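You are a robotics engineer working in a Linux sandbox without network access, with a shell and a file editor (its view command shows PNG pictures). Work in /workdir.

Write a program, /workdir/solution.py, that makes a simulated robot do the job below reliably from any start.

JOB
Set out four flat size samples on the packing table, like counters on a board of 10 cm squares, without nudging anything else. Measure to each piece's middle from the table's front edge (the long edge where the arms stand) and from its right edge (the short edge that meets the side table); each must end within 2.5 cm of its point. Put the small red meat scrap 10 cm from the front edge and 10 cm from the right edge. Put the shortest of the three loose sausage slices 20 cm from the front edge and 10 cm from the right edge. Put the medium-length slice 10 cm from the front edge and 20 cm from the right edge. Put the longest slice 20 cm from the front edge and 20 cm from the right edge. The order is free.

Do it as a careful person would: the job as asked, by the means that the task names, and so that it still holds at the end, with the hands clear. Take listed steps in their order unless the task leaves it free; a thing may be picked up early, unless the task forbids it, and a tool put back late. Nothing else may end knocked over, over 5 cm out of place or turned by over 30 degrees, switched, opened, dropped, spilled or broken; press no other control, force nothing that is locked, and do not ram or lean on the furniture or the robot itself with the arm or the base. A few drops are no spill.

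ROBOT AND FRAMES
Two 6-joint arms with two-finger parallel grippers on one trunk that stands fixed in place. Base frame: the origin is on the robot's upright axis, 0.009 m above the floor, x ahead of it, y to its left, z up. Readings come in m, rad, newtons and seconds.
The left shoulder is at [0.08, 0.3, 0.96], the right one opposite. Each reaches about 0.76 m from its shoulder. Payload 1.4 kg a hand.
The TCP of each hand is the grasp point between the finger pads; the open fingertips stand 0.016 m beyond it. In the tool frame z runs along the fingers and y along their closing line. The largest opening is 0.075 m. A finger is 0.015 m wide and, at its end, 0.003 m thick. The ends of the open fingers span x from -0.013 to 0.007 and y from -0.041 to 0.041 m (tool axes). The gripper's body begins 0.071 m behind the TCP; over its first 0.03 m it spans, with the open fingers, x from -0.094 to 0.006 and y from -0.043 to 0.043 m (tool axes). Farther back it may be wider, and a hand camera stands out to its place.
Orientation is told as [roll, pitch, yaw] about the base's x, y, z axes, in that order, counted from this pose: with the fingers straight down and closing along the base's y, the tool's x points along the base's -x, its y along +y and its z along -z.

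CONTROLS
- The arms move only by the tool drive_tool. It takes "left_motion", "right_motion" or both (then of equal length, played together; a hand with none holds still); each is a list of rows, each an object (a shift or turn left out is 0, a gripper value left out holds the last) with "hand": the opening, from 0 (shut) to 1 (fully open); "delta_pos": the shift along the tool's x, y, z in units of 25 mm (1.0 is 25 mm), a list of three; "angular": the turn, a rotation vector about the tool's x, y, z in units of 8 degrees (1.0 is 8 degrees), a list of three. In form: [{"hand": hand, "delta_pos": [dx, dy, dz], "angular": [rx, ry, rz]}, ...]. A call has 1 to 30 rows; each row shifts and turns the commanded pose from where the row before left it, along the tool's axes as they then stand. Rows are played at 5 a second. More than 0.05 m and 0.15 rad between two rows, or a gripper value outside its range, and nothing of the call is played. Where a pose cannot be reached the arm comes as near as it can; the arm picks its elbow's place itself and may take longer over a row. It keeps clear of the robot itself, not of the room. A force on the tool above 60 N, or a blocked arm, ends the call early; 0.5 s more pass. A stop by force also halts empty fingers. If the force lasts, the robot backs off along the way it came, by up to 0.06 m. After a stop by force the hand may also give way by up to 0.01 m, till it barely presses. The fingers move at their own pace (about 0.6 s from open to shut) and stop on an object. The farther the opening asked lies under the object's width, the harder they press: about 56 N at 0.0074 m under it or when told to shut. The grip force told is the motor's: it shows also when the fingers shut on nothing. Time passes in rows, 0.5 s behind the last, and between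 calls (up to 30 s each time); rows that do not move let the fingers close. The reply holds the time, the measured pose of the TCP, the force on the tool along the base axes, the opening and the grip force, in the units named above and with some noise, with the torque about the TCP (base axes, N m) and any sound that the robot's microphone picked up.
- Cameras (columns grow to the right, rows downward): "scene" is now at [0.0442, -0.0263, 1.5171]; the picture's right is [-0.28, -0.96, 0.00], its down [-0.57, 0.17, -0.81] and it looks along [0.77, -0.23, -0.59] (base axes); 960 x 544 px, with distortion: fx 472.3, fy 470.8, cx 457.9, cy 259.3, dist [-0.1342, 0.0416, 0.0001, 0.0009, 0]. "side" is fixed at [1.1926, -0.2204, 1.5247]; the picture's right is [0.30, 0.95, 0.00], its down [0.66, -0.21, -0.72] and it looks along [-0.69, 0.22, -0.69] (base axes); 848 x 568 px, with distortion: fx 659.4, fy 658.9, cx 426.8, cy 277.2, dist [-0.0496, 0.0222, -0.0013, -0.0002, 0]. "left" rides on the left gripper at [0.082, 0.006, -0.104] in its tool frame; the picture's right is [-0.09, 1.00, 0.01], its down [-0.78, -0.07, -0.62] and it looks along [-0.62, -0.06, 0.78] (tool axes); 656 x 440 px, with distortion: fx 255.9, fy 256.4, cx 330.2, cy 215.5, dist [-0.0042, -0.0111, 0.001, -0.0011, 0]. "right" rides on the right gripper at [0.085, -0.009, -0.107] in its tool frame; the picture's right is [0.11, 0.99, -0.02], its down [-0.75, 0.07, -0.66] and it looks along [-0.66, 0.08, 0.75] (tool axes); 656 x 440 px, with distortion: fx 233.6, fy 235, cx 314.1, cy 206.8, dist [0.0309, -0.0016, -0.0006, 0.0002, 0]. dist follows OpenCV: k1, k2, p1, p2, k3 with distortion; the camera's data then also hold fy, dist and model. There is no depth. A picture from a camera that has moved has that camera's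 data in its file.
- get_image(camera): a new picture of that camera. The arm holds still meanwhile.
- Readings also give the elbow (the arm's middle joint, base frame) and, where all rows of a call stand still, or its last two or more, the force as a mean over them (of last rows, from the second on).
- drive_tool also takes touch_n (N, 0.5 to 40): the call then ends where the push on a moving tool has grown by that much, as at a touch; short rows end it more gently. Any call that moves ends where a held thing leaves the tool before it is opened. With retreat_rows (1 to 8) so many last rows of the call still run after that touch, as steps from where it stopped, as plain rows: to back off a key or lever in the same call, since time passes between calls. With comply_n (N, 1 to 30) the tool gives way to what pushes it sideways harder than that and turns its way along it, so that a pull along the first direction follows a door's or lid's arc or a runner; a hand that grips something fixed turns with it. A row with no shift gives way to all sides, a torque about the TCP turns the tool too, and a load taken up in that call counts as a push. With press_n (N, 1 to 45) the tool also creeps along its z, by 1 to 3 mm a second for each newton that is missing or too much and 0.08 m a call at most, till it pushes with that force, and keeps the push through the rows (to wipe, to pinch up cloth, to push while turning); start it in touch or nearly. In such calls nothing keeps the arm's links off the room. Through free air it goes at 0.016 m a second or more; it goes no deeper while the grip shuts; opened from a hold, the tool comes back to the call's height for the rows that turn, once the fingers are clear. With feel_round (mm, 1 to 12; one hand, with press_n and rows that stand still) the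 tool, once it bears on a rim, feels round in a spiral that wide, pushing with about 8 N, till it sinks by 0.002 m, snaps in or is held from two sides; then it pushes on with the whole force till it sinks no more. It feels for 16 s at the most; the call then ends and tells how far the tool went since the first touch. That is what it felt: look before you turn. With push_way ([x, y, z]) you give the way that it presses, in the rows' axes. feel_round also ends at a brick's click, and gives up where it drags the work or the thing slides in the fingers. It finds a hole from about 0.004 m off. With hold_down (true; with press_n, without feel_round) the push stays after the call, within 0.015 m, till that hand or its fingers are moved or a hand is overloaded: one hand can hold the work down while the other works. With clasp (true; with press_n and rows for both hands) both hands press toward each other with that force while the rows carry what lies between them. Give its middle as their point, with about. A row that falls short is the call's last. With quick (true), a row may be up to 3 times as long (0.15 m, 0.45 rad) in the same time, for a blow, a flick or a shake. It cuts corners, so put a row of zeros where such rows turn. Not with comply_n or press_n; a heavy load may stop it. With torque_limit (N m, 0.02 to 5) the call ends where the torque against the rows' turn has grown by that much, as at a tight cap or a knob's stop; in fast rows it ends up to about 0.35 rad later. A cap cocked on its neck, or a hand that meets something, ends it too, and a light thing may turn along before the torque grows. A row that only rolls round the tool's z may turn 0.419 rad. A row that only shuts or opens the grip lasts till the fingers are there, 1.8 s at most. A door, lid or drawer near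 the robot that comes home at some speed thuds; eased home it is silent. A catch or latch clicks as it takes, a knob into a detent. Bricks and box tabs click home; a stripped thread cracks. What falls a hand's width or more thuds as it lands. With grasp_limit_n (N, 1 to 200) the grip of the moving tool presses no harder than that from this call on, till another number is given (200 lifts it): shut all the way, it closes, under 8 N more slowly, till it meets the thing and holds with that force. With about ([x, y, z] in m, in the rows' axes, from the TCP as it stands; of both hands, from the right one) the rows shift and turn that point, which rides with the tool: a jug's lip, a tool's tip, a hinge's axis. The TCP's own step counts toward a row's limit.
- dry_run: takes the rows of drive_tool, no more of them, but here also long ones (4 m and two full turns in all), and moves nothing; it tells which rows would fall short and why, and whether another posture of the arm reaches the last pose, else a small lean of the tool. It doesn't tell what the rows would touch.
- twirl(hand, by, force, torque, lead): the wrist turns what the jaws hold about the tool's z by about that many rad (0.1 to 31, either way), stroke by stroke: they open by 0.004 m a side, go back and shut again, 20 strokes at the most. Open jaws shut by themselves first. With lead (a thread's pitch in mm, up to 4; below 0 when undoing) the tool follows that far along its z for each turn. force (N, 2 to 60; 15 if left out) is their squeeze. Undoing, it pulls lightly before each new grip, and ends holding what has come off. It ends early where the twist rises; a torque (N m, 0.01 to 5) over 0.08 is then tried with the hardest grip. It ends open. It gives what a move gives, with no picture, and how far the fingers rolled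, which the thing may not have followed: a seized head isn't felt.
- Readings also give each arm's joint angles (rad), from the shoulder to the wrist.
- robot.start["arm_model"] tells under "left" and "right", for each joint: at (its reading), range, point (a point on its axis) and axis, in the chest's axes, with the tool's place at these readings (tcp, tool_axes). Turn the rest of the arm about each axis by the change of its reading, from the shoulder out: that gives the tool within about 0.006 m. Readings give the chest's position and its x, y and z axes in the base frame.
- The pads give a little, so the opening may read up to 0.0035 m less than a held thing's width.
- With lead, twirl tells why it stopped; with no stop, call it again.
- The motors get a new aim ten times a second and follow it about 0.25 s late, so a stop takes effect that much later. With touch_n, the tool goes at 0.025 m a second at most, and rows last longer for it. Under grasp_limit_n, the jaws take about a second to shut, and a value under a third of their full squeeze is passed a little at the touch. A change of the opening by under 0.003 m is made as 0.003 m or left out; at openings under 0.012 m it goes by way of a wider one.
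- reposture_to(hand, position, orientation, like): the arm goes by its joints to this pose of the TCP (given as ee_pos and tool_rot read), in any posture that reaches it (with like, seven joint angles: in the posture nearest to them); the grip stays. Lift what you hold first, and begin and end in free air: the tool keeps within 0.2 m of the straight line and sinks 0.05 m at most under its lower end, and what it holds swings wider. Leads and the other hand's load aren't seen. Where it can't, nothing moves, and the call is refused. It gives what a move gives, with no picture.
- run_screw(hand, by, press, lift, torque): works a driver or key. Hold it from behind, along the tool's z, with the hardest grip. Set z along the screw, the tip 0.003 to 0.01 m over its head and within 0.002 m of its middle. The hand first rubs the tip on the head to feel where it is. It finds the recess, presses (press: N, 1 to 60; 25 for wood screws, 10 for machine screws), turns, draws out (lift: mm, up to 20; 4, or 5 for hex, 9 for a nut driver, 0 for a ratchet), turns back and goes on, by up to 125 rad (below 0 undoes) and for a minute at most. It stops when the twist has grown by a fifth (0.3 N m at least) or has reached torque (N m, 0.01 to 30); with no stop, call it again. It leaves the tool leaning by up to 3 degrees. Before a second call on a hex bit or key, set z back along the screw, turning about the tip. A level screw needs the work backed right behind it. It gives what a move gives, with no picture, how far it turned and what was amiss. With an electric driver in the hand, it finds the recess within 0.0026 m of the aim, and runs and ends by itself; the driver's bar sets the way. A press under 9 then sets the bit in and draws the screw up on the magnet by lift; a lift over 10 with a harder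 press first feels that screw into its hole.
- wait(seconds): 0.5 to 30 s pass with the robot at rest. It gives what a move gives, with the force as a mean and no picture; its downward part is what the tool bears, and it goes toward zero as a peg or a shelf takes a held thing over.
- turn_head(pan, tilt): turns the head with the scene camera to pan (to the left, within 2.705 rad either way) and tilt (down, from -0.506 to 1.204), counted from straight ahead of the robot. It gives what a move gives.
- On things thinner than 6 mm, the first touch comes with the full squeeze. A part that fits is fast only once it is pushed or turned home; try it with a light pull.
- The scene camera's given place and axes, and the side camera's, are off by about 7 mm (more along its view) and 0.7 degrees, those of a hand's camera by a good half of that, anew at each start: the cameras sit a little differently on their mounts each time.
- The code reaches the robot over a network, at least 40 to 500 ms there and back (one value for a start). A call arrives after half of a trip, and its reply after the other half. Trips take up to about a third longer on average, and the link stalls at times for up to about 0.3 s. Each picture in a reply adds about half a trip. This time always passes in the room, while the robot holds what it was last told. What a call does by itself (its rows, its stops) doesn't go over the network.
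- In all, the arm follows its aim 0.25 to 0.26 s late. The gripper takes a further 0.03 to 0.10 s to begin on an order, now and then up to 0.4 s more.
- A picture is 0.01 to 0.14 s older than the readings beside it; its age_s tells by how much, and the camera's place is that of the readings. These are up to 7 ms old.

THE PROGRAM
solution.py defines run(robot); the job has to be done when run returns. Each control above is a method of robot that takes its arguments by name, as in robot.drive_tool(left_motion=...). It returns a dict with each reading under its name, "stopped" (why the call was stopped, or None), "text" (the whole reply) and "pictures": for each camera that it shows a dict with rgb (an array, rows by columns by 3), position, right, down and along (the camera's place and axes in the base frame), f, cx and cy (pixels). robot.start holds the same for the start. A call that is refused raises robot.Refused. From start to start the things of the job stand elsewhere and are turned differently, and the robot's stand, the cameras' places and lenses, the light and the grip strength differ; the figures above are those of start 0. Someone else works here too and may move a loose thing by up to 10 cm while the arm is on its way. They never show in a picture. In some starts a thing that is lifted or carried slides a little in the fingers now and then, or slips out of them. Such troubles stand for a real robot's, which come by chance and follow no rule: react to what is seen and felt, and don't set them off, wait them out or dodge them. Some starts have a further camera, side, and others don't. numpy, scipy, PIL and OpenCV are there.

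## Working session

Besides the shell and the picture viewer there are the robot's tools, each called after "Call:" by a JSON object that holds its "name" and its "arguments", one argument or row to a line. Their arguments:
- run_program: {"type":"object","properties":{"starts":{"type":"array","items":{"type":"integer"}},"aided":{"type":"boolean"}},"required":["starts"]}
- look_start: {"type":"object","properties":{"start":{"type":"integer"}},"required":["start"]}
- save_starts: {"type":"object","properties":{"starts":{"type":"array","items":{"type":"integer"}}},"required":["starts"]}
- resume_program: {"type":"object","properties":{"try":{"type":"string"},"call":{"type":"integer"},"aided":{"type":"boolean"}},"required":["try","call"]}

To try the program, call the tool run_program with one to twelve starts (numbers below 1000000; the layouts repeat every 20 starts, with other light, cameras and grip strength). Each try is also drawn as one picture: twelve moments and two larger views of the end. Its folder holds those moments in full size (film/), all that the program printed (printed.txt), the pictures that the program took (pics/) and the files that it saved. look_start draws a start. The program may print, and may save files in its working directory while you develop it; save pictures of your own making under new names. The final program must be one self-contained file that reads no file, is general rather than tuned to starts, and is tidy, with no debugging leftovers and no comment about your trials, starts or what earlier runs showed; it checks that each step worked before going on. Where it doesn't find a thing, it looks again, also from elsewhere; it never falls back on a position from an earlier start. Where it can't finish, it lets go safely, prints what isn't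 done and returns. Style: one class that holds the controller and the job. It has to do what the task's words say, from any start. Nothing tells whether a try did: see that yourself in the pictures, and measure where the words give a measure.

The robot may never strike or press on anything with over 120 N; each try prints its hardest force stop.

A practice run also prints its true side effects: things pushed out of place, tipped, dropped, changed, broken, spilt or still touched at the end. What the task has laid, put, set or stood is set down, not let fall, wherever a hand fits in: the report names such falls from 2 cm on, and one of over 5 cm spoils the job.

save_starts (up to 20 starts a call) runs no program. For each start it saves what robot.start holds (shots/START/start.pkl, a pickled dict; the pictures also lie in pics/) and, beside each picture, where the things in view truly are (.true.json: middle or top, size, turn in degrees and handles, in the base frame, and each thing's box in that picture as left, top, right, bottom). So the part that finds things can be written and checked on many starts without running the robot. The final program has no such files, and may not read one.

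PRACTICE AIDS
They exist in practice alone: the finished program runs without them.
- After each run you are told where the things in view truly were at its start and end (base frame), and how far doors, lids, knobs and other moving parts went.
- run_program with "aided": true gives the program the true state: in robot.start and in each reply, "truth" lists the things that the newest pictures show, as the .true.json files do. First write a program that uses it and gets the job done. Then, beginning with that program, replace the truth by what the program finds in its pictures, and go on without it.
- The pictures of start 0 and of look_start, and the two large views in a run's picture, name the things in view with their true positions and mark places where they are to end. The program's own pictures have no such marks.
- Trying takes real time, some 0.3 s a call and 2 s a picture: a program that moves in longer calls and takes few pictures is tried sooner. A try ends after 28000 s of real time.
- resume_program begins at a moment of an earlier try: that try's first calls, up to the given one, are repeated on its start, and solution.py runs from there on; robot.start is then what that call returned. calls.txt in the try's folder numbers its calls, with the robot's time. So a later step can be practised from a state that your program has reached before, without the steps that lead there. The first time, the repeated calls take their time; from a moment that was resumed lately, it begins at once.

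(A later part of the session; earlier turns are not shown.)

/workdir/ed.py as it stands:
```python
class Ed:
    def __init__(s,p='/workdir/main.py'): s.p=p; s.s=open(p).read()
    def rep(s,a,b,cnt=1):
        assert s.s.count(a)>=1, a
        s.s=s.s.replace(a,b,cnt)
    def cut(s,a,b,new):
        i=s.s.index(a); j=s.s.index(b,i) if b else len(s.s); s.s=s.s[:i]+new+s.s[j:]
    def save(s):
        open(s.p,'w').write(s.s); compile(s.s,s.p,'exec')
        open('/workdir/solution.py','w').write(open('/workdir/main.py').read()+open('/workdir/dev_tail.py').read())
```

Call:
{"name": "run_program", "arguments": {
  "starts": [20,14,9,10,13,19],
  "aided": true
}}

```text
start 20: the program ran to its end; ended at 812 s after 514 calls; force stops 0; side effects: none; picture: runs/018_start20/film.png
truly, at the start (base frame, m): sausage scrap middle [0.599, -0.213, 0.844], turned 113.0 degrees; loose sausage slice middle [0.675, -0.329, 0.844]; loose sausage slice middle [0.677, -0.219, 0.845]; loose sausage slice middle [0.656, -0.109, 0.846]; slice of the part-filled pouch middle [0.497, -0.069, 0.853]; slice of the part-filled pouch middle [0.504, -0.061, 0.846]; slice of the part-filled pouch middle [0.523, -0.054, 0.853]; part-filled pouch middle [0.516, -0.026, 0.853]; slice of the part-filled pouch middle [0.525, -0.035, 0.846]; slice of the part-filled pouch middle [0.542, -0.032, 0.853]; slice of the part-filled pouch middle [0.548, -0.012, 0.846]; slice of the part-filled pouch middle [0.56, -0.009, 0.853]; top pouch of the fan middle [0.596, 0.494, 0.844]; lower pouch of the fan middle [0.599, 0.491, 0.842]; lower pouch of the fan middle [0.612, 0.476, 0.843]; lower pouch of the fan middle [0.613, 0.475, 0.842]
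truly, at the end (base frame, m): sausage scrap middle [0.491, -0.269, 0.844], turned 165.0 degrees; packing table top [0.822, 0.59, 0.841], turned -90.0 degrees; loose sausage slice middle [0.675, -0.329, 0.844]; loose sausage slice middle [0.677, -0.219, 0.845]; loose sausage slice middle [0.656, -0.109, 0.846]; top pouch of the fan middle [0.596, 0.494, 0.844]; lower pouch of the fan middle [0.599, 0.491, 0.842]; lower pouch of the fan middle [0.61, 0.484, 0.843]; lower pouch of the fan middle [0.612, 0.476, 0.843]; lower pouch of the fan middle [0.613, 0.475, 0.842]
truly, parts that move: kitchen scale tare button slides from 0 (shut) to 2 (open) mm: -0 at the start, -0 to -0 on the way, -0 at the end

start 14: the program ran to its end; ended at 651 s after 498 calls; force stops 0; side effects: none; picture: runs/018_start14/film.png
truly, at the start (base frame, m): sausage scrap middle [0.554, 0.258, 0.851], turned -24.0 degrees; loose sausage slice middle [0.668, 0.125, 0.852]; loose sausage slice middle [0.658, 0.234, 0.853]; loose sausage slice middle [0.627, 0.342, 0.853]; slice of the part-filled pouch middle [0.464, 0.366, 0.86]; slice of the part-filled pouch middle [0.471, 0.374, 0.853]; part-filled pouch middle [0.479, 0.411, 0.86]; slice of the part-filled pouch middle [0.489, 0.384, 0.861]; slice of the part-filled pouch middle [0.489, 0.402, 0.853]; slice of the part-filled pouch middle [0.506, 0.407, 0.861]; slice of the part-filled pouch middle [0.51, 0.427, 0.853]; slice of the part-filled pouch middle [0.521, 0.432, 0.86]
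truly, at the end (base frame, m): sausage scrap middle [0.49, 0.148, 0.851], turned -46.0 degrees; packing table top [0.723, 1.054, 0.849], turned -85.0 degrees; loose sausage slice middle [0.668, 0.125, 0.852]; loose sausage slice middle [0.658, 0.234, 0.853]; loose sausage slice middle [0.627, 0.342, 0.853]; part-filled pouch middle [0.479, 0.411, 0.86]; slice of the part-filled pouch middle [0.464, 0.366, 0.86]; slice of the part-filled pouch middle [0.471, 0.374, 0.853]; slice of the part-filled pouch middle [0.489, 0.402, 0.853]; slice of the part-filled pouch middle [0.489, 0.384, 0.861]; slice of the part-filled pouch middle [0.506, 0.407, 0.861]; slice of the part-filled pouch middle [0.51, 0.427, 0.853]; slice of the part-filled pouch middle [0.521, 0.432, 0.86]
truly, parts that move: kitchen scale tare button slides from 0 (shut) to 2 (open) mm: -0 at the start, -0 to -0 on the way, -0 at the end

start 9: the program ran to its end; ended at 635 s after 489 calls; force stops 0; side effects: none; picture: runs/018_start9/film.png
truly, at the start (base frame, m): sausage scrap middle [0.512, -0.246, 0.859], turned 123.0 degrees; loose sausage slice middle [0.586, -0.311, 0.86]; loose sausage slice middle [0.599, -0.202, 0.861]; loose sausage slice middle [0.589, -0.09, 0.861]; part-filled pouch middle [0.458, 0.007, 0.868]; slice of the part-filled pouch middle [0.491, 0.017, 0.861]; slice of the part-filled pouch middle [0.503, 0.019, 0.868]; slice of the part-filled pouch middle [0.466, -0.003, 0.861]; slice of the part-filled pouch middle [0.483, -0.002, 0.868]; slice of the part-filled pouch middle [0.443, -0.027, 0.861]; slice of the part-filled pouch middle [0.435, -0.034, 0.868]; slice of the part-filled pouch middle [0.463, -0.021, 0.868]; top pouch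 of the fan middle [0.589, 0.516, 0.859]; lower pouch of the fan middle [0.604, 0.497, 0.859]; lower pouch of the fan middle [0.592, 0.513, 0.857]; lower pouch of the fan middle [0.605, 0.496, 0.858]
truly, at the end (base frame, m): sausage scrap middle [0.399, -0.238, 0.859], turned 169.0 degrees; loose sausage slice middle [0.586, -0.311, 0.86]; loose sausage slice middle [0.599, -0.202, 0.861]; loose sausage slice middle [0.589, -0.09, 0.861]; top pouch of the fan middle [0.589, 0.516, 0.859]; lower pouch of the fan middle [0.592, 0.513, 0.857]; lower pouch of the fan middle [0.602, 0.505, 0.858]; lower pouch of the fan middle [0.604, 0.497, 0.859]; lower pouch of the fan middle [0.605, 0.496, 0.858]

start 10: the program ran to its end; ended at 785 s after 494 calls; force stops 0; side effects: none; picture: runs/018_start10/film.png
truly, at the start (base frame, m): sausage scrap middle [0.521, -0.242, 0.853], turned -176.0 degrees; packing table top [0.775, 0.632, 0.85], turned -94.0 degrees; loose sausage slice middle [0.576, -0.277, 0.853]; loose sausage slice middle [0.584, -0.168, 0.854]; loose sausage slice middle [0.57, -0.056, 0.855]; part-filled pouch middle [0.434, 0.035, 0.861]; slice of the part-filled pouch middle [0.479, 0.049, 0.861]; slice of the part-filled pouch middle [0.467, 0.046, 0.854]; slice of the part-filled pouch middle [0.443, 0.025, 0.854]; slice of the part-filled pouch middle [0.46, 0.027, 0.862]; slice of the part-filled pouch middle [0.44, 0.006, 0.862]; slice of the part-filled pouch middle [0.421, 0.0, 0.854]; slice of the part-filled pouch middle [0.413, -0.007, 0.861]; lower pouch of the fan middle [0.559, 0.531, 0.852]; lower pouch of the fan middle [0.56, 0.53, 0.851]; top pouch of the fan middle [0.543, 0.549, 0.853]
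truly, at the end (base frame, m): sausage scrap middle [0.4, -0.21, 0.853], turned -16.0 degrees; packing table top [0.775, 0.632, 0.85], turned -94.0 degrees; loose sausage slice middle [0.576, -0.277, 0.853]; loose sausage slice middle [0.584, -0.168, 0.854]; loose sausage slice middle [0.57, -0.056, 0.855]; top pouch of the fan middle [0.543, 0.549, 0.853]; lower pouch of the fan middle [0.546, 0.546, 0.85]; lower pouch of the fan middle [0.556, 0.539, 0.851]; lower pouch of the fan middle [0.559, 0.531, 0.852]; lower pouch of the fan middle [0.56, 0.53, 0.851]
truly, parts that move: kitchen scale tare button slides from 0 (shut) to 2 (open) mm: -0 at the start, -0 to -0 on the way, -0 at the end

start 13: the program ran to its end; ended at 662 s after 465 calls; force stops 0; side effects: none; picture: runs/018_start13/film.png
truly, at the start (base frame, m): sausage scrap middle [0.463, -0.177, 0.861], turned -75.0 degrees; packing table top [0.79, 0.639, 0.858], turned -95.0 degrees; loose sausage slice middle [0.572, -0.266, 0.861]; loose sausage slice middle [0.583, -0.157, 0.862]; loose sausage slice middle [0.571, -0.045, 0.863]; slice of the part-filled pouch middle [0.47, 0.06, 0.862]; slice of the part-filled pouch middle [0.482, 0.062, 0.87]; part-filled pouch middle [0.437, 0.049, 0.869]; slice of the part-filled pouch middle [0.445, 0.039, 0.862]; slice of the part-filled pouch middle [0.463, 0.04, 0.87]; slice of the part-filled pouch middle [0.442, 0.02, 0.87]; slice of the part-filled pouch middle [0.423, 0.014, 0.862]; slice of the part-filled pouch middle [0.415, 0.008, 0.87]; lower pouch of the fan middle [0.573, 0.541, 0.859]; lower pouch of the fan middle [0.572, 0.542, 0.86]; lower pouch of the fan middle [0.57, 0.55, 0.86]
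truly, at the end (base frame, m): sausage scrap middle [0.389, -0.203, 0.86], turned -3.0 degrees; packing table top [0.79, 0.639, 0.858], turned -95.0 degrees; loose sausage slice middle [0.572, -0.266, 0.861]; loose sausage slice middle [0.583, -0.157, 0.862]; loose sausage slice middle [0.571, -0.045, 0.863]; top pouch of the fan middle [0.557, 0.561, 0.861]; lower pouch of the fan middle [0.56, 0.558, 0.859]; lower pouch of the fan middle [0.57, 0.55, 0.86]; lower pouch of the fan middle [0.572, 0.542, 0.86]; lower pouch of the fan middle [0.573, 0.541, 0.859]

start 19: the program ran to its end; ended at 768 s after 488 calls; force stops 0; side effects: none; picture: runs/018_start19/film.png
truly, at the start (base frame, m): sausage scrap middle [0.572, -0.347, 0.849], turned 8.0 degrees; loose sausage slice middle [0.648, -0.339, 0.849]; loose sausage slice middle [0.641, -0.23, 0.85]; loose sausage slice middle [0.611, -0.121, 0.851]; top pouch of the fan middle [0.501, 0.475, 0.849]; lower pouch of the fan middle [0.504, 0.472, 0.847]; lower pouch of the fan middle [0.519, 0.459, 0.848]; lower pouch of the fan middle [0.52, 0.458, 0.847]; lower pouch of the fan middle [0.516, 0.466, 0.848]; slice of the part-filled pouch middle [0.449, -0.094, 0.858]; slice of the part-filled pouch middle [0.456, -0.086, 0.851]; slice of the part-filled pouch middle [0.474, -0.077, 0.858]; part-filled pouch middle [0.464, -0.05, 0.858]; slice of the part-filled pouch middle [0.474, -0.059, 0.851]; slice of the part-filled pouch middle [0.491, -0.054, 0.858]; slice of the part-filled pouch middle [0.495, -0.034, 0.851]
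truly, at the end (base frame, m): sausage scrap middle [0.458, -0.302, 0.849], turned -12.0 degrees; loose sausage slice middle [0.648, -0.339, 0.849]; loose sausage slice middle [0.641, -0.23, 0.85]; loose sausage slice middle [0.611, -0.121, 0.851]; top pouch of the fan middle [0.501, 0.475, 0.849]; lower pouch of the fan middle [0.504, 0.472, 0.847]; lower pouch of the fan middle [0.516, 0.466, 0.848]; lower pouch of the fan middle [0.519, 0.459, 0.848]; lower pouch of the fan middle [0.52, 0.458, 0.847]
```

```bash
cd /workdir; cat > ana.py <<'E'
import glob,re,sys,collections, numpy as np
L=[(f.split('start')[1].split('/')[0],l.strip()) for f in glob.glob(sys.argv[1]+'*/exp.txt') for l in open(f)]
C=collections.defaultdict(lambda:[0,0]); F=collections.defaultdict(list)
for s,l in L:
    m=re.search(r'end ([\d.]+)/([\d.]+)',l); T=re.search(r'T (\S+) (\S+)',l)
    ok=bool(m) and float(m[2])>1.2 and float(m[1])>6.4 and 'miss' in l and abs(np.sin(np.radians(float(T[2]))))<0.3
    w=l.split()
    if w[0]=='lost': print(s,l); continue
    for k in ('tilt'+w[2],w[3],'press'+w[5],'fwd'+w[7],'s'+s): C[k][0]+=ok; C[k][1]+=1
    if ok: F[w[3]].append((float(m[1]),float(m[2])))
    else: print(s,l.replace('tilt ','t').replace('press ','p').replace('fwd ','f'))
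print(sorted(C.items()))
for k,v in F.items(): print(k,np.percentile(v,[0,25,50,75,100],axis=0).T.round(1).tolist())
E
python3 ana.py runs/018
```

```text
19 4 t30 lim p6 f0 off 1.0 askew -2 tru 4 | 14.9/3.2 z -0.2 up 4.0/0.1 end 4.0/0.1 | T 0 0 miss 16 15x8.1
19 5 t30 lim p6 f2 off 3.1 askew -2 tru 6 | 13.9/2.5 z 0.5 up 2.6/0.1 end 2.6/0.1 | T 0 0 miss 20 15x8.1
19 6 t18 lim p6 f2 off 3.1 askew 2 tru 11 | 13.8/2.0 z 0.0 up 2.3/0.0 end 2.3/0.1 | T 0 0 miss 10 15x8.1
19 8 t18 lim p14 f0 off 4.0 askew -1 tru 8 | 18.1/5.1 z -0.6 up 4.4/0.0 end 4.0/0.0 | T 0 0 miss 16 15x7.5
19 13 t6 pos p6 f2 off 4.4 askew -1 tru 11 | 7.7/31.2 z 0.1 up 7.3/0.1 end 7.3/0.1 | T 0 0 miss 13 15x7.9
19 14 t30 lim p14 f0 off 0.6 askew 2 tru 12 | 17.9/4.4 z -0.5 up 4.0/0.0 end 4.0/0.0 | T 0 0 miss 20 15x8.1
10 0 t18 lim p14 f2 off 6.1 askew -2 tru 3 | 14.1/4.0 z -1.5 up 4.0/0.0 end 4.0/0.0 | T 0 0 miss 125 13x7.8
10 3 t6 lim p14 f2 off 5.1 askew 3 tru 3 | 17.4/4.9 z -0.9 up 1.8/0.1 end 1.8/0.1 | T 0 0 miss 37 15x8.7
10 5 t30 lim p14 f2 off 0.7 askew -1 tru 1 | 17.2/7.1 z -1.0 up 0.0/0.0 end 4.0/0.1 | T 0 0 miss 23 16x7.1
10 8 t18 lim p6 f0 off 2.2 askew -1 tru 5 | 17.4/3.9 z -0.3 up 2.6/0.0 end 2.6/0.1 | T 0 0 miss 17 16x8.3
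10 10 t18 lim p14 f2 off 3.6 askew 2 tru 6 | 17.8/5.6 z -1.3 up 4.0/0.0 end 4.0/0.0 | T 0 0 miss 18 15x8.2
10 12 t30 pos p14 f0 off 0.1 askew 0 tru 3 | 9.5/7.1 z -0.7 up 14.3/0.0 end 7.7/0.0 | T 0 0 miss 15 16x7.7
10 13 t6 lim p14 f2 off 3.8 askew 2 tru 8 | 17.4/4.0 z -0.3 up 5.5/0.1 end 4.0/0.0 | T 0 0 miss 16 15x7.9
10 14 t30 lim p14 f2 off -0.8 askew -1 tru 3 | 15.8/7.4 z -1.2 up 0.0/20.7 end 4.0/0.0 | T 0 0 miss 16 16x6.9
13 2 t6 lim p6 f0 off 5.1 askew 1 tru 7 | 17.9/2.3 z -0.3 up 4.2/0.0 end 4.2/0.0 | T 0 0 miss 15 16x8.0
13 3 t18 lim p14 f0 off 5.5 askew 1 tru 8 | 17.5/2.4 z -0.5 up 3.4/0.0 end 3.4/0.1 | T 0 0 miss 19 16x7.9
13 4 t30 lim p6 f0 off 3.8 askew 3 tru 9 | 6.8/6.2 z 0.0 up 6.8/6.5 end 4.2/0.0 | T 0 89 miss 14 16x6.6
13 5 t6 lim p14 f0 off 4.7 askew 0 tru 7 | 16.0/3.0 z -0.2 up 3.0/4.8 end 4.2/0.1 | T 89 89 miss 31 17x6.5
13 6 t30 pos p6 f0  SETBACK the pieces do not lie as they  | T 89 89 miss 22 16x6.6
13 7 t6 pos p6 f2 off 4.7 askew 0 tru 7 | 2.3/51.8! z 0.9 up 2.3/52.0 end 2.3/51.7 swipe | T 89 1 miss 7 15x7.1
13 10 t6 pos p14 f0 off 4.1 askew -2 tru -0 | 11.4/0.0! z 1.3 up 6.5/0.1 end 6.5/0.0 | T 1 1 miss 26 14x6.8
13 11 t18 pos p14 f2 off 3.0 askew 0 tru 5 | 6.5/0.0 z 0.3 up 6.5/0.1 end 6.5/0.1 | T 1 1 miss 21 15x6.6
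13 12 t30 pos p14 f0 off 3.6 askew 1 tru 5 | 7.2/0.3 z 0.1 up 7.2/0.1 end 7.2/0.1 | T 1 1 miss 36 15x6.9
13 13 t18 pos p14 f2 off 4.2 askew 2 tru 7 | 6.8/0.0 z -0.1 up 6.8/0.0 end 6.8/0.1 | T 1 1 miss 45 15x6.7
13 14 t6 pos p14 f0 off 6.2 askew -1 tru 1 | 8.7/1.9 z -0.4 up 11.4/0.1 end 8.4/0.0 | T 1 1 miss 47 15x6.7
9 0 t18 pos p6 f0 off 1.6 askew -4 tru -5 | 8.6/1.6! z -0.2 up 6.9/0.1 end 6.9/0.1 | T 0 0 miss 103 14x7.4
9 4 t30 lim p6 f2 off -0.5 askew 0 tru 3 | 6.3/30.9 z 0.5 up 6.3/30.8 end 6.3/30.5 swipe | T 0 0 miss 9 14x6.4
9 9 t6 lim p14 f0 off 4.8 askew 2 tru 1 | 16.2/2.0 z -0.4 up 4.0/0.1 end 4.0/0.1 | T 0 0 miss 19 13x6.5
9 11 t30 lim p14 f2 off 1.6 askew -0 tru 0 | 6.3/7.3 z 0.1 up 6.3/7.4 end 6.3/7.3 swipe | T 0 0 miss 8 13x6.5
9 15 t18 lim p14 f2 off 2.9 askew 1 tru 4 | 16.0/2.3 z -0.6 up 0.0/2.1 end 4.0/0.1 | T 0 0 miss 17 15x6.2
14 0 t30 lim p6 f2 off 1.3 askew -0 tru -14 | 3.4/0.3 z 0.1 up 3.4/0.0 end 3.4/0.1 | T 0 0 miss 143 17x8.7
14 2 t30 lim p14 f2 off 3.5 askew -0 tru -7 | 18.5/4.4 z -0.5 up 5.2/0.0 end 3.9/0.0 | T 1 1 miss 15 17x7.9
14 3 t6 pos p14 f0 off 4.2 askew 1 tru -7 | 8.1/13.3 z -0.5 up 8.1/0.1 end 8.1/0.0 | T 1 1 miss 24 17x7.3
14 5 t30 pos p14 f2 off -0.2 askew -1 tru -8 | 6.8/0.6 z -0.9 up 6.5/0.1 end 6.5/0.1 | T 1 1 miss 20 17x7.2
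14 7 t18 pos p6 f0 off 4.0 askew 1 tru -5 | 9.6/0.1! z 0.6 up 8.1/0.0 end 8.1/0.0 | T 1 1 miss 12 16x7.7
14 8 t6 lim p14 f2 off 3.5 askew -2 tru -10 | 17.7/4.1 z -0.6 up 4.2/0.0 end 3.9/0.1 | T 1 1 miss 13 17x8.1
14 9 t18 lim p14 f2 off 3.0 askew -3 tru -9 | 17.4/3.4 z -0.4 up 3.6/0.0 end 3.6/0.1 | T 1 1 miss 14 17x8.0
14 10 t30 lim p14 f0 off 3.8 askew 1 tru -8 | 17.7/4.8 z -0.3 up 3.6/0.1 end 3.6/0.1 | T 1 1 miss 14 17x8.1
14 11 t6 lim p6 f2 off 2.9 askew -1 tru -8 | 13.8/1.9 z -0.1 up 2.9/0.1 end 2.9/0.1 | T 1 1 miss 25 17x7.8
20 0 t30 pos p14 f2 off 4.7 askew -17 tru -22 | 8.6/2.6! z 0.5 up 7.6/0.1 end 7.6/0.1 | T 0 1 miss 113 12x7.6
20 3 t6 lim p14 f0 off 6.3 askew -2 tru 1 | 16.6/1.7 z -0.6 up 2.5/0.1 end 2.5/0.0 | T 1 1 miss 13 13x7.5
20 4 t18 lim p6 f2 off 3.5 askew 0 tru -1 | 5.8/6.3 z -0.1 up 5.8/6.8 end 5.8/6.6 swipe | T 1 1 miss 3 11x6.2
20 6 t18 pos p6 f0 off 1.9 askew -2 tru 2 | 6.8/0.8 z 0.2 up 6.8/0.5 end 6.8/0.8 | T 1 1 miss 2 11x6.4
20 7 t30 lim p6 f0 off 0.7 askew -2 tru 4 | 5.8/7.7 z -0.1 up 5.8/7.4 end 5.8/7.8 swipe | T 1 1 miss 3 10x6.8
20 8 t18 pos p6 f0 off 4.1 askew 1 tru 3 | 8.6/0.9 z -0.0 up 8.3/0.0 end 8.3/0.0 | T 1 1 miss 18 12x7.0
20 9 t30 lim p6 f2 off 1.0 askew 2 tru 5 | 6.1/6.2 z 0.5 up 6.1/6.5 end 6.1/6.0 swipe | T 1 1 miss 0 11x5.4
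20 10 t6 pos p14 f0 off 5.9 askew 0 tru 0 | 8.3/1.9 z -0.6 up 7.9/0.1 end 7.9/0.0 | T 1 1 miss 10 11x5.6
20 11 t6 lim p14 f0 off 5.9 askew 1 tru 1 | 5.8/7.0 z -0.5 up 5.8/7.0 end 5.8/7.1 swipe | T 1 1 miss 6 11x5.9
20 12 t18 lim p6 f0 off 3.2 askew 2 tru 5 | 6.5/2.0 z -0.2 up 5.8/7.2 end 5.8/7.5 swipe | T 1 1 miss 3 11x5.8
20 14 t6 pos p6 f0 off 5.2 askew 0 tru 6 | 6.8/1.0 z -0.2 up 6.8/0.1 end 6.8/0.4 | T 1 1 miss 6 11x5.4
[('fwd0', [np.int64(26), 52]), ('fwd2', [np.int64(20), 44]), ('lim', [np.int64(13), 45]), ('pos', [np.int64(33), 51]), ('press14', [np.int64(21), 50]), ('press6', [np.int64(25), 46]), ('s10', [np.int64(8), 16]), ('s13', [np.int64(5), 16]), ('s14', [np.int64(7), 16]), ('s19', [np.int64(10), 16]), ('s20', [np.int64(5), 16]), ('s9', [np.int64(11), 16]), ('tilt18', [np.int64(15), 31]), ('tilt30', [np.int64(17), 35]), ('tilt6', [np.int64(14), 30])]
pos [[7.1, 7.7, 7.8, 8.1, 8.4], [1.9, 3.5, 5.0, 5.9, 29.2]]
lim [[6.5, 6.5, 6.5, 7.3, 8.1], [2.2, 3.6, 6.8, 17.8, 37.5]]
```

```bash
cd /workdir && wc -l main.py dev_tail.py exp_tail.py ed.py && sed -n 1,420p main.py
```

```text
 1063 main.py
   47 dev_tail.py
   43 exp_tail.py
   10 ed.py
 1163 total
"""Sets out a meat scrap and three sausage slices on a 10 cm grid at the table's front right corner.

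The head camera maps the table's corner, the pieces and whatever else lies there. A hand's camera
guides the fingertips round a piece; they feel for the table, pinch gently, carry the piece low
and set it down. After every move the head camera measures all four pieces again.

The table frame has its origin at that corner on the table's top: x runs away from the front
edge, y away from the right edge, z up. Lengths are in metres.
"""
from contextlib import suppress
from types import SimpleNamespace

import cv2
import numpy as np
from scipy import ndimage
from scipy.optimize import least_squares
from scipy.spatial.transform import Rotation

SCRAP = "meat scrap"
SLICES = ("shortest slice", "medium slice", "longest slice")
GOALS = {SCRAP: (0.1, 0.1), SLICES[1]: (0.1, 0.2), SLICES[0]: (0.2, 0.1), SLICES[2]: (0.2, 0.2)}
AIMED_MISS = 0.011          # grows with each move of a piece; one that lies farther off is moved
ALLOWED_MISS = 0.018        # the job's 2.5 cm, less the error of measuring
MOST_MOVES = 24
FIRST_DOUBT = 0.015         # how far hand and head camera may disagree before they are matched
GRIP_FORCE = 4.0            # N; enough for a firm piece
PINCHES = (0.83, 0.78, 0.72, 0.65)      # share of its width left to a soft slice; more at each try

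BENCH_HEIGHT = 0.85         # a usual bench; serves the head camera, the fingers feel for the top
RIM_HEIGHT, RIM_WIDTH = 0.025, 0.006
RIM_INSET = (0.004, 0.007)  # from the outline that the head sees to the middle of the front and right rim
PIECE_HEIGHT = 0.009
OUTLINE_HEIGHT = 0.002      # of a piece's near outline as a hand's camera sees it
REDNESS = (0.28, 0.14)      # least log ratio of red to green in a piece: as a rule, and in glare
MAP_STEP = 0.001
MAP_SPAN = np.arange(0, 0.56, MAP_STEP)
PLAN_STEP = 0.002
PLAN_SPAN = np.arange(-0.2, 0.6, PLAN_STEP)

HANDS = {"left": 1, "right": -1}
OPENING = 0.075
TIP = np.array([0.007, 0.0, 0.016])     # the fingertips' camera-side edge, in the tool frame
YAWS, TILTS = np.radians(np.arange(-130, 131, 5)), np.radians(np.arange(6, 49, 3))      # of grips
FRICTION = np.array([4, 13, 0, 7, 4, 5, 5]) / 1000      # rad by which each joint trails its command
PLAY = np.radians([0.3, 0.6, 0, 0.9, 2, 2, 2])          # how far each joint may truly be off its reading
UP = np.array([0.0, 0.0, 1.0])
FINGERS_DOWN = np.diag([-1.0, 1.0, -1.0])


class Setback(Exception):
    """A step did not work; the hand withdraws and the table is looked at again."""


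# ---------------------------------------------------------------- geometry

def turn(vector):
    return Rotation.from_rotvec(vector).as_matrix()


def turn_vector(matrix):
    return Rotation.from_matrix(matrix).as_rotvec()


def attitude(yaw, tilt):
    """Tool axes with a level closing line and the fingers tilted from straight down toward yaw."""
    return Rotation.from_euler("yz", np.stack([-tilt, yaw], -1)).as_matrix() @ FINGERS_DOWN


def level_way(angle):
    return np.stack([np.cos(angle), np.sin(angle), np.zeros_like(angle)], -1)


def extent(piece, angle):
    """How far an oval piece spans in the direction of angle."""
    off = angle - piece.heading
    return np.hypot(piece.length * np.cos(off), piece.width * np.sin(off))


def border(piece, at, heading):
    """Points round an oval piece laid at the given places and headings."""
    around = np.linspace(0, 2 * np.pi, 16, endpoint=False)[:, None]
    heading = np.asarray(heading)[..., None]
    return (np.asarray(at)[..., None, :] + piece.length / 2 * np.cos(around) * level_way(heading)
            + piece.width / 2 * np.sin(around) * level_way(heading + np.pi / 2))


def hand_parts(opening):
    """Points on the two fingers and on the gripper's body, in the tool frame."""
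    sections = [(0.016, -0.005, 0.003), (0.006, -0.014, 0.005), (-0.005, -0.025, 0.008),
                (-0.02, -0.04, 0.014), (-0.04, -0.06, 0.022), (-0.056, -0.098, 0.027)]
    parts = [[(x, side * (opening / 2 + y), z) for z, back, thick in sections
              for x in np.linspace(back, TIP[0], 4) for y in (0, thick)] for side in (-1, 1)]
    parts.append([(x, y, z) for x in (-0.098, -0.045, TIP[0]) for y in (-0.048, 0, 0.048)
                  for z in (-0.056, -0.1)] + [(-0.02, y, -0.15) for y in (-0.03, 0.03)])
    return [np.array(part) for part in parts]


def forward_kinematics(model, angles):
    """TCP, tool axes and Jacobian in the chest's frame, for rows of joint angles."""
    spin, shift = np.tile(np.eye(3), (len(angles), 1, 1)), np.zeros((len(angles), 3))
    points, axes = [], []
    for zero, point, axis, angle in zip(model["at"], model["point"], model["axis"], angles.T):
        points.append(spin @ point + shift)
        axes.append(spin @ axis)
        spin = spin @ turn(np.outer(angle - zero, axis))
        shift = points[-1] - spin @ point
    tcp = spin @ model["tcp"] + shift
    points, axes = np.stack(points, 2), np.stack(axes, 2)
    jacobian = np.concatenate([np.cross(axes, tcp[:, :, None] - points, axis=1), axes], 1)
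    return tcp, spin @ np.array(model["tool_axes"]).T, jacobian


def inverse_kinematics(model, tcps, tools, spare):
    """Joint angles that stay spare off the stops and off a straight elbow, and which poses they reach.

    Where a pose is out of reach the hand leans rather than falls short.
    """
    low, high = np.array(model["range"], float).T
    room = np.minimum(spare, (high - low) / 2)
    low, high = low + room, high - room
    low[3] = 0.3 + 3 * spare
    weights = np.array([1, 1, 2, 0.2, 0.2, 0.2])[:, None]
    angles = np.tile([0, 0.6, 0, 1.3, 0.9, np.pi / 2, 0], (len(tcps), 1))
    for _ in range(25):
        tcp, tool, jacobian = forward_kinematics(model, angles)
        miss = weights * np.c_[tcps - tcp, turn_vector(tools @ tool.transpose(0, 2, 1))][..., None]
        size = np.linalg.norm(miss, axis=1, keepdims=True)
        reached = size.ravel() < 1e-4
        if reached.all():
            break
        effect = (weights * jacobian).transpose(0, 2, 1)
        for _ in range(2):
            damping = (0.03 * size + 1e-6) * np.eye(7)
            wanted = angles + np.linalg.solve(effect @ effect.transpose(0, 2, 1) + damping, effect @ miss)[..., 0]
            effect[((wanted < low) & (angles <= low)) | ((wanted > high) & (angles >= high))] = 0
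        angles = wanted.clip(low, high)
    return angles, reached


def between(start, end, count):
    """count poses (places, axes) in even steps after the pose start, up to the pose end."""
    share = np.linspace(0, 1, count + 1)[1:, None]
    return start[0] + share * (end[0] - start[0]), start[1] @ turn(share * turn_vector(start[1].T @ end[1]))


def steps_needed(start, end, stride, swivel):
    return int(max(np.linalg.norm(end[0] - start[0]) / stride,
                   np.linalg.norm(turn_vector(start[1].T @ end[1])) / swivel)) + 1


def clearance(obstacles, points):
    """Distance from points to the nearest obstacle, each given as its height and distance map."""
    cell = np.rint((points[..., :2] - PLAN_SPAN[0]) / PLAN_STEP).astype(int).clip(0, len(PLAN_SPAN) - 1)
    nearest = np.full(points.shape[:-1], np.inf)
    for height, distances in obstacles:
        beside, above = distances[cell[..., 0], cell[..., 1]], points[..., 2] - height
        apart = np.where((beside > 0) & (above > 0), np.hypot(beside, above), np.maximum(beside, above))
        nearest = np.minimum(nearest, apart)
    return nearest


def shortfall(value, wanted):
    """A cost that is 0 from wanted upward, 1 at zero, and grows fast below that."""
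    return np.maximum(0, 1 - value / wanted) ** 2


# ---------------------------------------------------------------- pictures

def as_view(picture):
    """A picture with its lens and its camera's pose (axes as columns)."""
    lens = np.array([[picture["f"], 0, picture["cx"]],
                     [0, picture.get("fy", picture["f"]), picture["cy"]], [0, 0, 1.0]])
    return SimpleNamespace(
        rgb=np.ascontiguousarray(picture["rgb"]), lens=lens,
        dist=np.array(picture.get("dist", np.zeros(5)), float),
        place=np.array(picture["position"], float),
        axes=np.array([picture["right"], picture["down"], picture["along"]], float).T,
        hidden=np.zeros(picture["rgb"].shape[:2], np.uint8))


def reframe(view, origin, axes):
    """Restates the camera's pose in the frame with this origin and these axes."""
    view.place, view.axes = axes.T @ (view.place - origin), axes.T @ view.axes


def rays(view, pixels):
    """Unit directions through the given pixels."""
    pixels = np.asarray(pixels, float).reshape(-1, 1, 2)
    flat = cv2.undistortPointsIter(pixels, view.lens, view.dist, None, None, (3, 30, 1e-7))
    way = np.c_[flat.reshape(-1, 2), np.ones(len(flat))] @ view.axes.T
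    return way / np.linalg.norm(way, axis=1, keepdims=True)


def project(view, points):
    """Pixels of points; those far outside the field of view land off the picture."""
    local = (points - view.place) @ view.axes
    depth = np.maximum(local[..., 2], 1e-3)
    x, y = local[..., 0] / depth, local[..., 1] / depth
    k1, k2, p1, p2, k3 = view.dist
    r = np.minimum(x * x + y * y, 3.0)
    gain = 1 + r * (k1 + r * (k2 + r * k3))
    bent = np.stack([x * gain + 2 * p1 * x * y + p2 * (r + 2 * x * x),
                     y * gain + p1 * (r + 2 * y * y) + 2 * p2 * x * y], -1)
    return (bent * np.diag(view.lens)[:2] + view.lens[:2, 2]).clip(-9999, 9999)


def grid(origin, axes, rows, columns):
    return origin + rows[:, None, None] * axes[:, 0] + columns[None, :, None] * axes[:, 1]


def sample(view, image, points):
    """The image's values at a grid of points, NaN where they are out of the picture."""
    pixels = project(view, points).astype(np.float32)
    return cv2.remap(image.astype(np.float32), pixels, None, cv2.INTER_LINEAR, borderValue=np.nan)


def line_planes(view):
    """For each straight line in the picture: the normal of its plane of sight, and its length."""
    grey = cv2.GaussianBlur(cv2.cvtColor(view.rgb, cv2.COLOR_RGB2GRAY), (0, 0), 0.8)
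    found = cv2.createLineSegmentDetector().detect(cv2.createCLAHE(3, (4, 4)).apply(grey))[0]
    ends = np.zeros((0, 2, 2)) if found is None else found.reshape(-1, 2, 2)
    length = np.linalg.norm(ends[:, 0] - ends[:, 1], axis=1)
    column, row = ends.mean(1).astype(int).clip(0, np.array(grey.shape[::-1]) - 1).T
    keep = (length > 25) & (cv2.dilate(view.hidden, np.ones((15, 15)))[row, column] == 0)
    if not keep.any():
        return np.zeros((0, 3)), np.zeros(0)
    normal = np.cross(rays(view, ends[keep, 0]), rays(view, ends[keep, 1]))
    return normal / np.linalg.norm(normal, axis=1, keepdims=True), length[keep]


def square_up(normals, weights, room_axes, spans):
    """The turn (within spans, in degrees) that lays most lines along the room's axes, or None.

    room_axes holds these axes as columns, in the frame of the normals.
    """
    if len(weights) < 12:
        return None
    pairs = np.einsum("ik,nj->ijkn", room_axes, normals).reshape(9, -1)

    def misses(turns):
        return np.abs(turns.reshape(-1, 9) @ pairs).reshape(-1, 3, len(weights)).min(1)

    ranges = [np.radians(np.arange(-span, span + 0.1)) for span in spans]
    tries = np.stack(np.meshgrid(*ranges), -1).reshape(-1, 3)
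    start = tries[(np.exp(-0.5 * (misses(turn(tries)) / 0.015) ** 2) @ weights).argmax()]
    best = least_squares(lambda v: np.sqrt(weights * np.log1p((misses(turn(v))[0] / 0.006) ** 2)), start + 1e-4)
    return turn(best.x) if (misses(turn(best.x)) < 0.012).sum() >= 12 else None


def level(view):
    """Sets the camera's roll and pitch right by the room's lines."""
    normals, lengths = line_planes(view)
    fix = square_up(normals, lengths, np.eye(3), (2, 2, 20))
    if fix is not None and fix[2, 2] > np.cos(np.radians(3)):
        view.axes = turn(np.cross(fix[2], UP)) @ view.axes


def trace_step(strip, offsets, along):
    """Slope and offset of the sharpest rise across a strip's rows, traced along its columns."""
    rise = np.nan_to_num(np.gradient(cv2.blur(strip, (9, 1)), axis=0))
    at, strength = offsets[rise.argmax(0)], rise.max(0)
    good = strength >= 0.3 * np.percentile(strength, 75)
    return least_squares(lambda line: np.polyval(line, along[good]) - at[good],
                         [0, np.median(at[good])], loss="cauchy", f_scale=0.001).x


def find_corner(view, height):
    """Origin and axes of the table frame, or None if an edge isn't seen.

    The front edge is the farthest long step from dark to bright ahead of the robot; the right
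    edge is the left bank of the dark gap between the tables. Steel stands out best in blue.
    """
    light = np.log(view.rgb[..., 2].astype(np.float32) + 10)
    origin = (height + RIM_HEIGHT) * UP
    ahead, across = np.arange(0.18, 0.62, 0.002), np.arange(-0.8, 0.8, 0.008)
    yaws = np.radians(np.arange(-20, 20.1, 0.4))
    strips = np.array([sample(view, light, grid(origin, turn(yaw * UP), ahead, across)) for yaw in yaws])
    steps = np.nan_to_num(strips[:, 4:] - strips[:, :-4]).clip(-0.4, 0.4).mean(2)
    if steps.max() < 0.06:
        return None
    farthest = np.nonzero(steps.max(0) > 0.6 * steps.max())[0][-1]
    steps[:, :max(farthest - 6, 0)] = 0
    best_yaw, best_row = np.unravel_index(steps.argmax(), steps.shape)
    axes = turn(yaws[best_yaw] * UP)
    origin = origin + ahead[best_row + 2] * axes[:, 0]

    deep, across = np.arange(0.02, 0.6, 0.004), np.arange(-0.8, 0.6, 0.002)
    gaps = []
    for skew in np.arange(-0.03, 0.031, 0.005):
        strip = sample(view, light, grid(origin, axes @ [[1, 0], [skew, 1], [0, 0]], deep, across))
        for width in range(7, 15):
            bed = cv2.filter2D(strip, -1, np.ones((1, width)) / width, anchor=(0, 0))[:, 2:-width - 1]
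            banks = np.minimum(strip[:, :-width - 3], strip[:, width + 3:])
            depth = np.nan_to_num(banks - bed).clip(-0.3, 0.6).mean(0)
            gaps.append((depth.max(), skew, across[depth.argmax() + width + 2]))
    depth, skew, side = max(gaps)
    if depth < 0.15:
        return None
    origin = origin + side * axes[:, 1]

    near, along = np.arange(-0.012, 0.0121, 0.0005), np.arange(0.02, 0.5, 0.002)
    front = trace_step(sample(view, light, grid(origin, axes, near, along)), near, along)
    sideways = axes @ [[0, 1], [1, skew], [0, 0]]
    right = trace_step(sample(view, light, grid(origin, sideways, near, along)), near, along)
    corner = origin + axes @ [front[1] + RIM_INSET[0], right[1] + RIM_INSET[1], -RIM_HEIGHT]
    return corner, axes @ turn((right[0] + skew - front[0]) / 2 * UP)


def as_oval(mask, origin=(0, 0)):
    """The oval that matches a map's marked cells, and how well it does."""
    cells = origin + np.argwhere(mask) * MAP_STEP
    spread, ways = np.linalg.eigh(np.cov(cells.T))
    width, length = 4 * np.sqrt(np.maximum(spread, 1e-8))
    local = (cells - cells.mean(0)) @ ways
    radius = np.maximum(2 * np.linalg.norm(local / [width, length], axis=1), 1)
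    return SimpleNamespace(
        at=np.r_[cells.mean(0), 0], length=length, width=width, heading=np.arctan2(ways[1, 1], ways[0, 1]),
        area=len(cells) * MAP_STEP ** 2, cells=cells, oval=(radius == 1).mean(),
        bulge=(np.linalg.norm(local, axis=1) * (1 - 1 / radius)).max())


def split_touching(mask):
    """The mask cut apart at its notches, if it bulges as ovals do only where they touch."""
    if as_oval(mask).bulge < 0.003:
        return [mask]
    contour = max(cv2.findContours(mask.astype(np.uint8), cv2.RETR_EXTERNAL, cv2.CHAIN_APPROX_NONE)[0], key=len)
    hull = np.sort(cv2.convexHull(contour, returnPoints=False), axis=0)
    try:
        notches = cv2.convexityDefects(contour, hull)
    except cv2.error:
        notches = None
    if notches is None or len(notches) < 2:
        return [mask]
    shallow, deep = notches[np.argsort(notches[:, 0, 3])[-2:], 0]
    if deep[3] / 256 * MAP_STEP < 0.003:
        return [mask]
    start, end = contour[deep[2], 0], contour[shallow[2], 0]
    if shallow[3] / 256 * MAP_STEP < 0.0015:
        points = contour[:, 0]
        way_round = np.abs(np.arange(len(points)) - deep[2])
        way_round = np.minimum(way_round, len(points) - way_round)
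        end = points[(way_round / (np.linalg.norm(points - start, axis=1) + 1)).argmax()]
    cut = cv2.line(mask.astype(np.uint8), tuple(map(int, start)), tuple(map(int, end)), 0, 1)
    labels, count = ndimage.label(cut)
    parts = [labels == label for label in range(1, count + 1) if (labels == label).sum() >= 25]
    return [bit for part in parts for bit in split_touching(part)] if len(parts) > 1 else [mask]


def red_patches(view, height, least):
    """The red patches that lie on a level plane of the table frame, each described as an oval.

    Its parts are what a patch would be if it were several pieces that touch.
    """
    points = grid(height * UP, np.eye(3), MAP_SPAN, MAP_SPAN)
    rgb = cv2.GaussianBlur(view.rgb.astype(np.float32), (0, 0), 0.6) + 8
    red = sample(view, np.log(rgb[..., 0] / rgb[..., 1]), points)
    unseen = ~(sample(view, view.hidden, points) < 0.5)
    if unseen.all():
        return []
    red = np.nan_to_num(red - np.median(red[~unseen]))
    unseen = ndimage.binary_dilation(unseen, iterations=2)
    labels, _ = ndimage.label(red > 0.7 * least)

    def describe(box, mask):
        patch = as_oval(mask, MAP_SPAN[[box[0].start, box[1].start]])
        patch.redness = np.percentile(red[box][mask], 90)
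        patch.cut = unseen[box][mask]
        patch.whole = not patch.cut.any()
        return patch

    patches = []
    for label, box in enumerate(ndimage.find_objects(labels), 1):
        own = labels[box] == label
        peak = np.percentile(red[box][own], 90)
        body = ndimage.binary_fill_holes(own & (red[box] > min(0.55 * peak, 0.33)))
        if own.sum() >= 25 and body.sum() >= 20 and peak >= least:
            patches.append(describe(box, body))
            patches[-1].parts = [describe(box, part) for part in split_touching(body)]
    return patches


def match_outline(piece, patch, eye):
    """A point of the piece and where the patch shows it from the eye; None if their shapes differ.

    From low down the top of a slice mirrors the room, so only its near outline counts.
    """
    toward = np.arctan2(*(eye - patch.at)[1::-1])
    if piece.firm:
        return (piece.at, patch.at) if abs(extent(patch, toward + np.pi / 2) - piece.length) < 0.012 else None
    angles = toward + np.radians(np.arange(-90, 91, 15))
    ways = level_way(angles)[:, :2]
    outermost = (patch.cells @ ways.T).argmax(0)
    reach = (patch.cells[outermost] * ways).sum(1) - extent(piece, angles) / 2
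    plain = ~patch.cut[outermost]
    if plain.sum() < 8:
        return None
    middle = np.linalg.lstsq(ways[plain], reach[plain], rcond=None)[0]
    if np.std((ways @ middle - reach)[plain]) > 0.001 + 0.025 * piece.length:
        return None
    edge = extent(piece, toward) / 2 * level_way(toward)
    return piece.at + edge, np.r_[middle, 0] + edge


def recognise(piece, choices, eye, radius):
    """The piece's nearest match within the radius, from the first list of patches that has one; or None."""
    for choice in choices + [[part for patch in patches for part in patch.parts] for patches in choices]:
        matches = filter(None, (match_outline(piece, patch, eye) for patch in choice))
        match = min(matches, key=lambda pair: np.linalg.norm(pair[0] - pair[1]), default=None)
        if match and np.linalg.norm(match[0] - match[1]) < radius:
            return match
    return None


def oval_mask(pieces, span, margin=0.0):
    """Which cells of a square map the pieces cover."""
    x, y = np.meshgrid(span, span, indexing="ij")
    mask = np.zeros(x.shape, bool)
    for piece in pieces:
        dx, dy = x - piece.at[0], y - piece.at[1]
        along = (dx * np.cos(piece.heading) + dy * np.sin(piece.heading)) / (piece.length / 2 + margin)
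```

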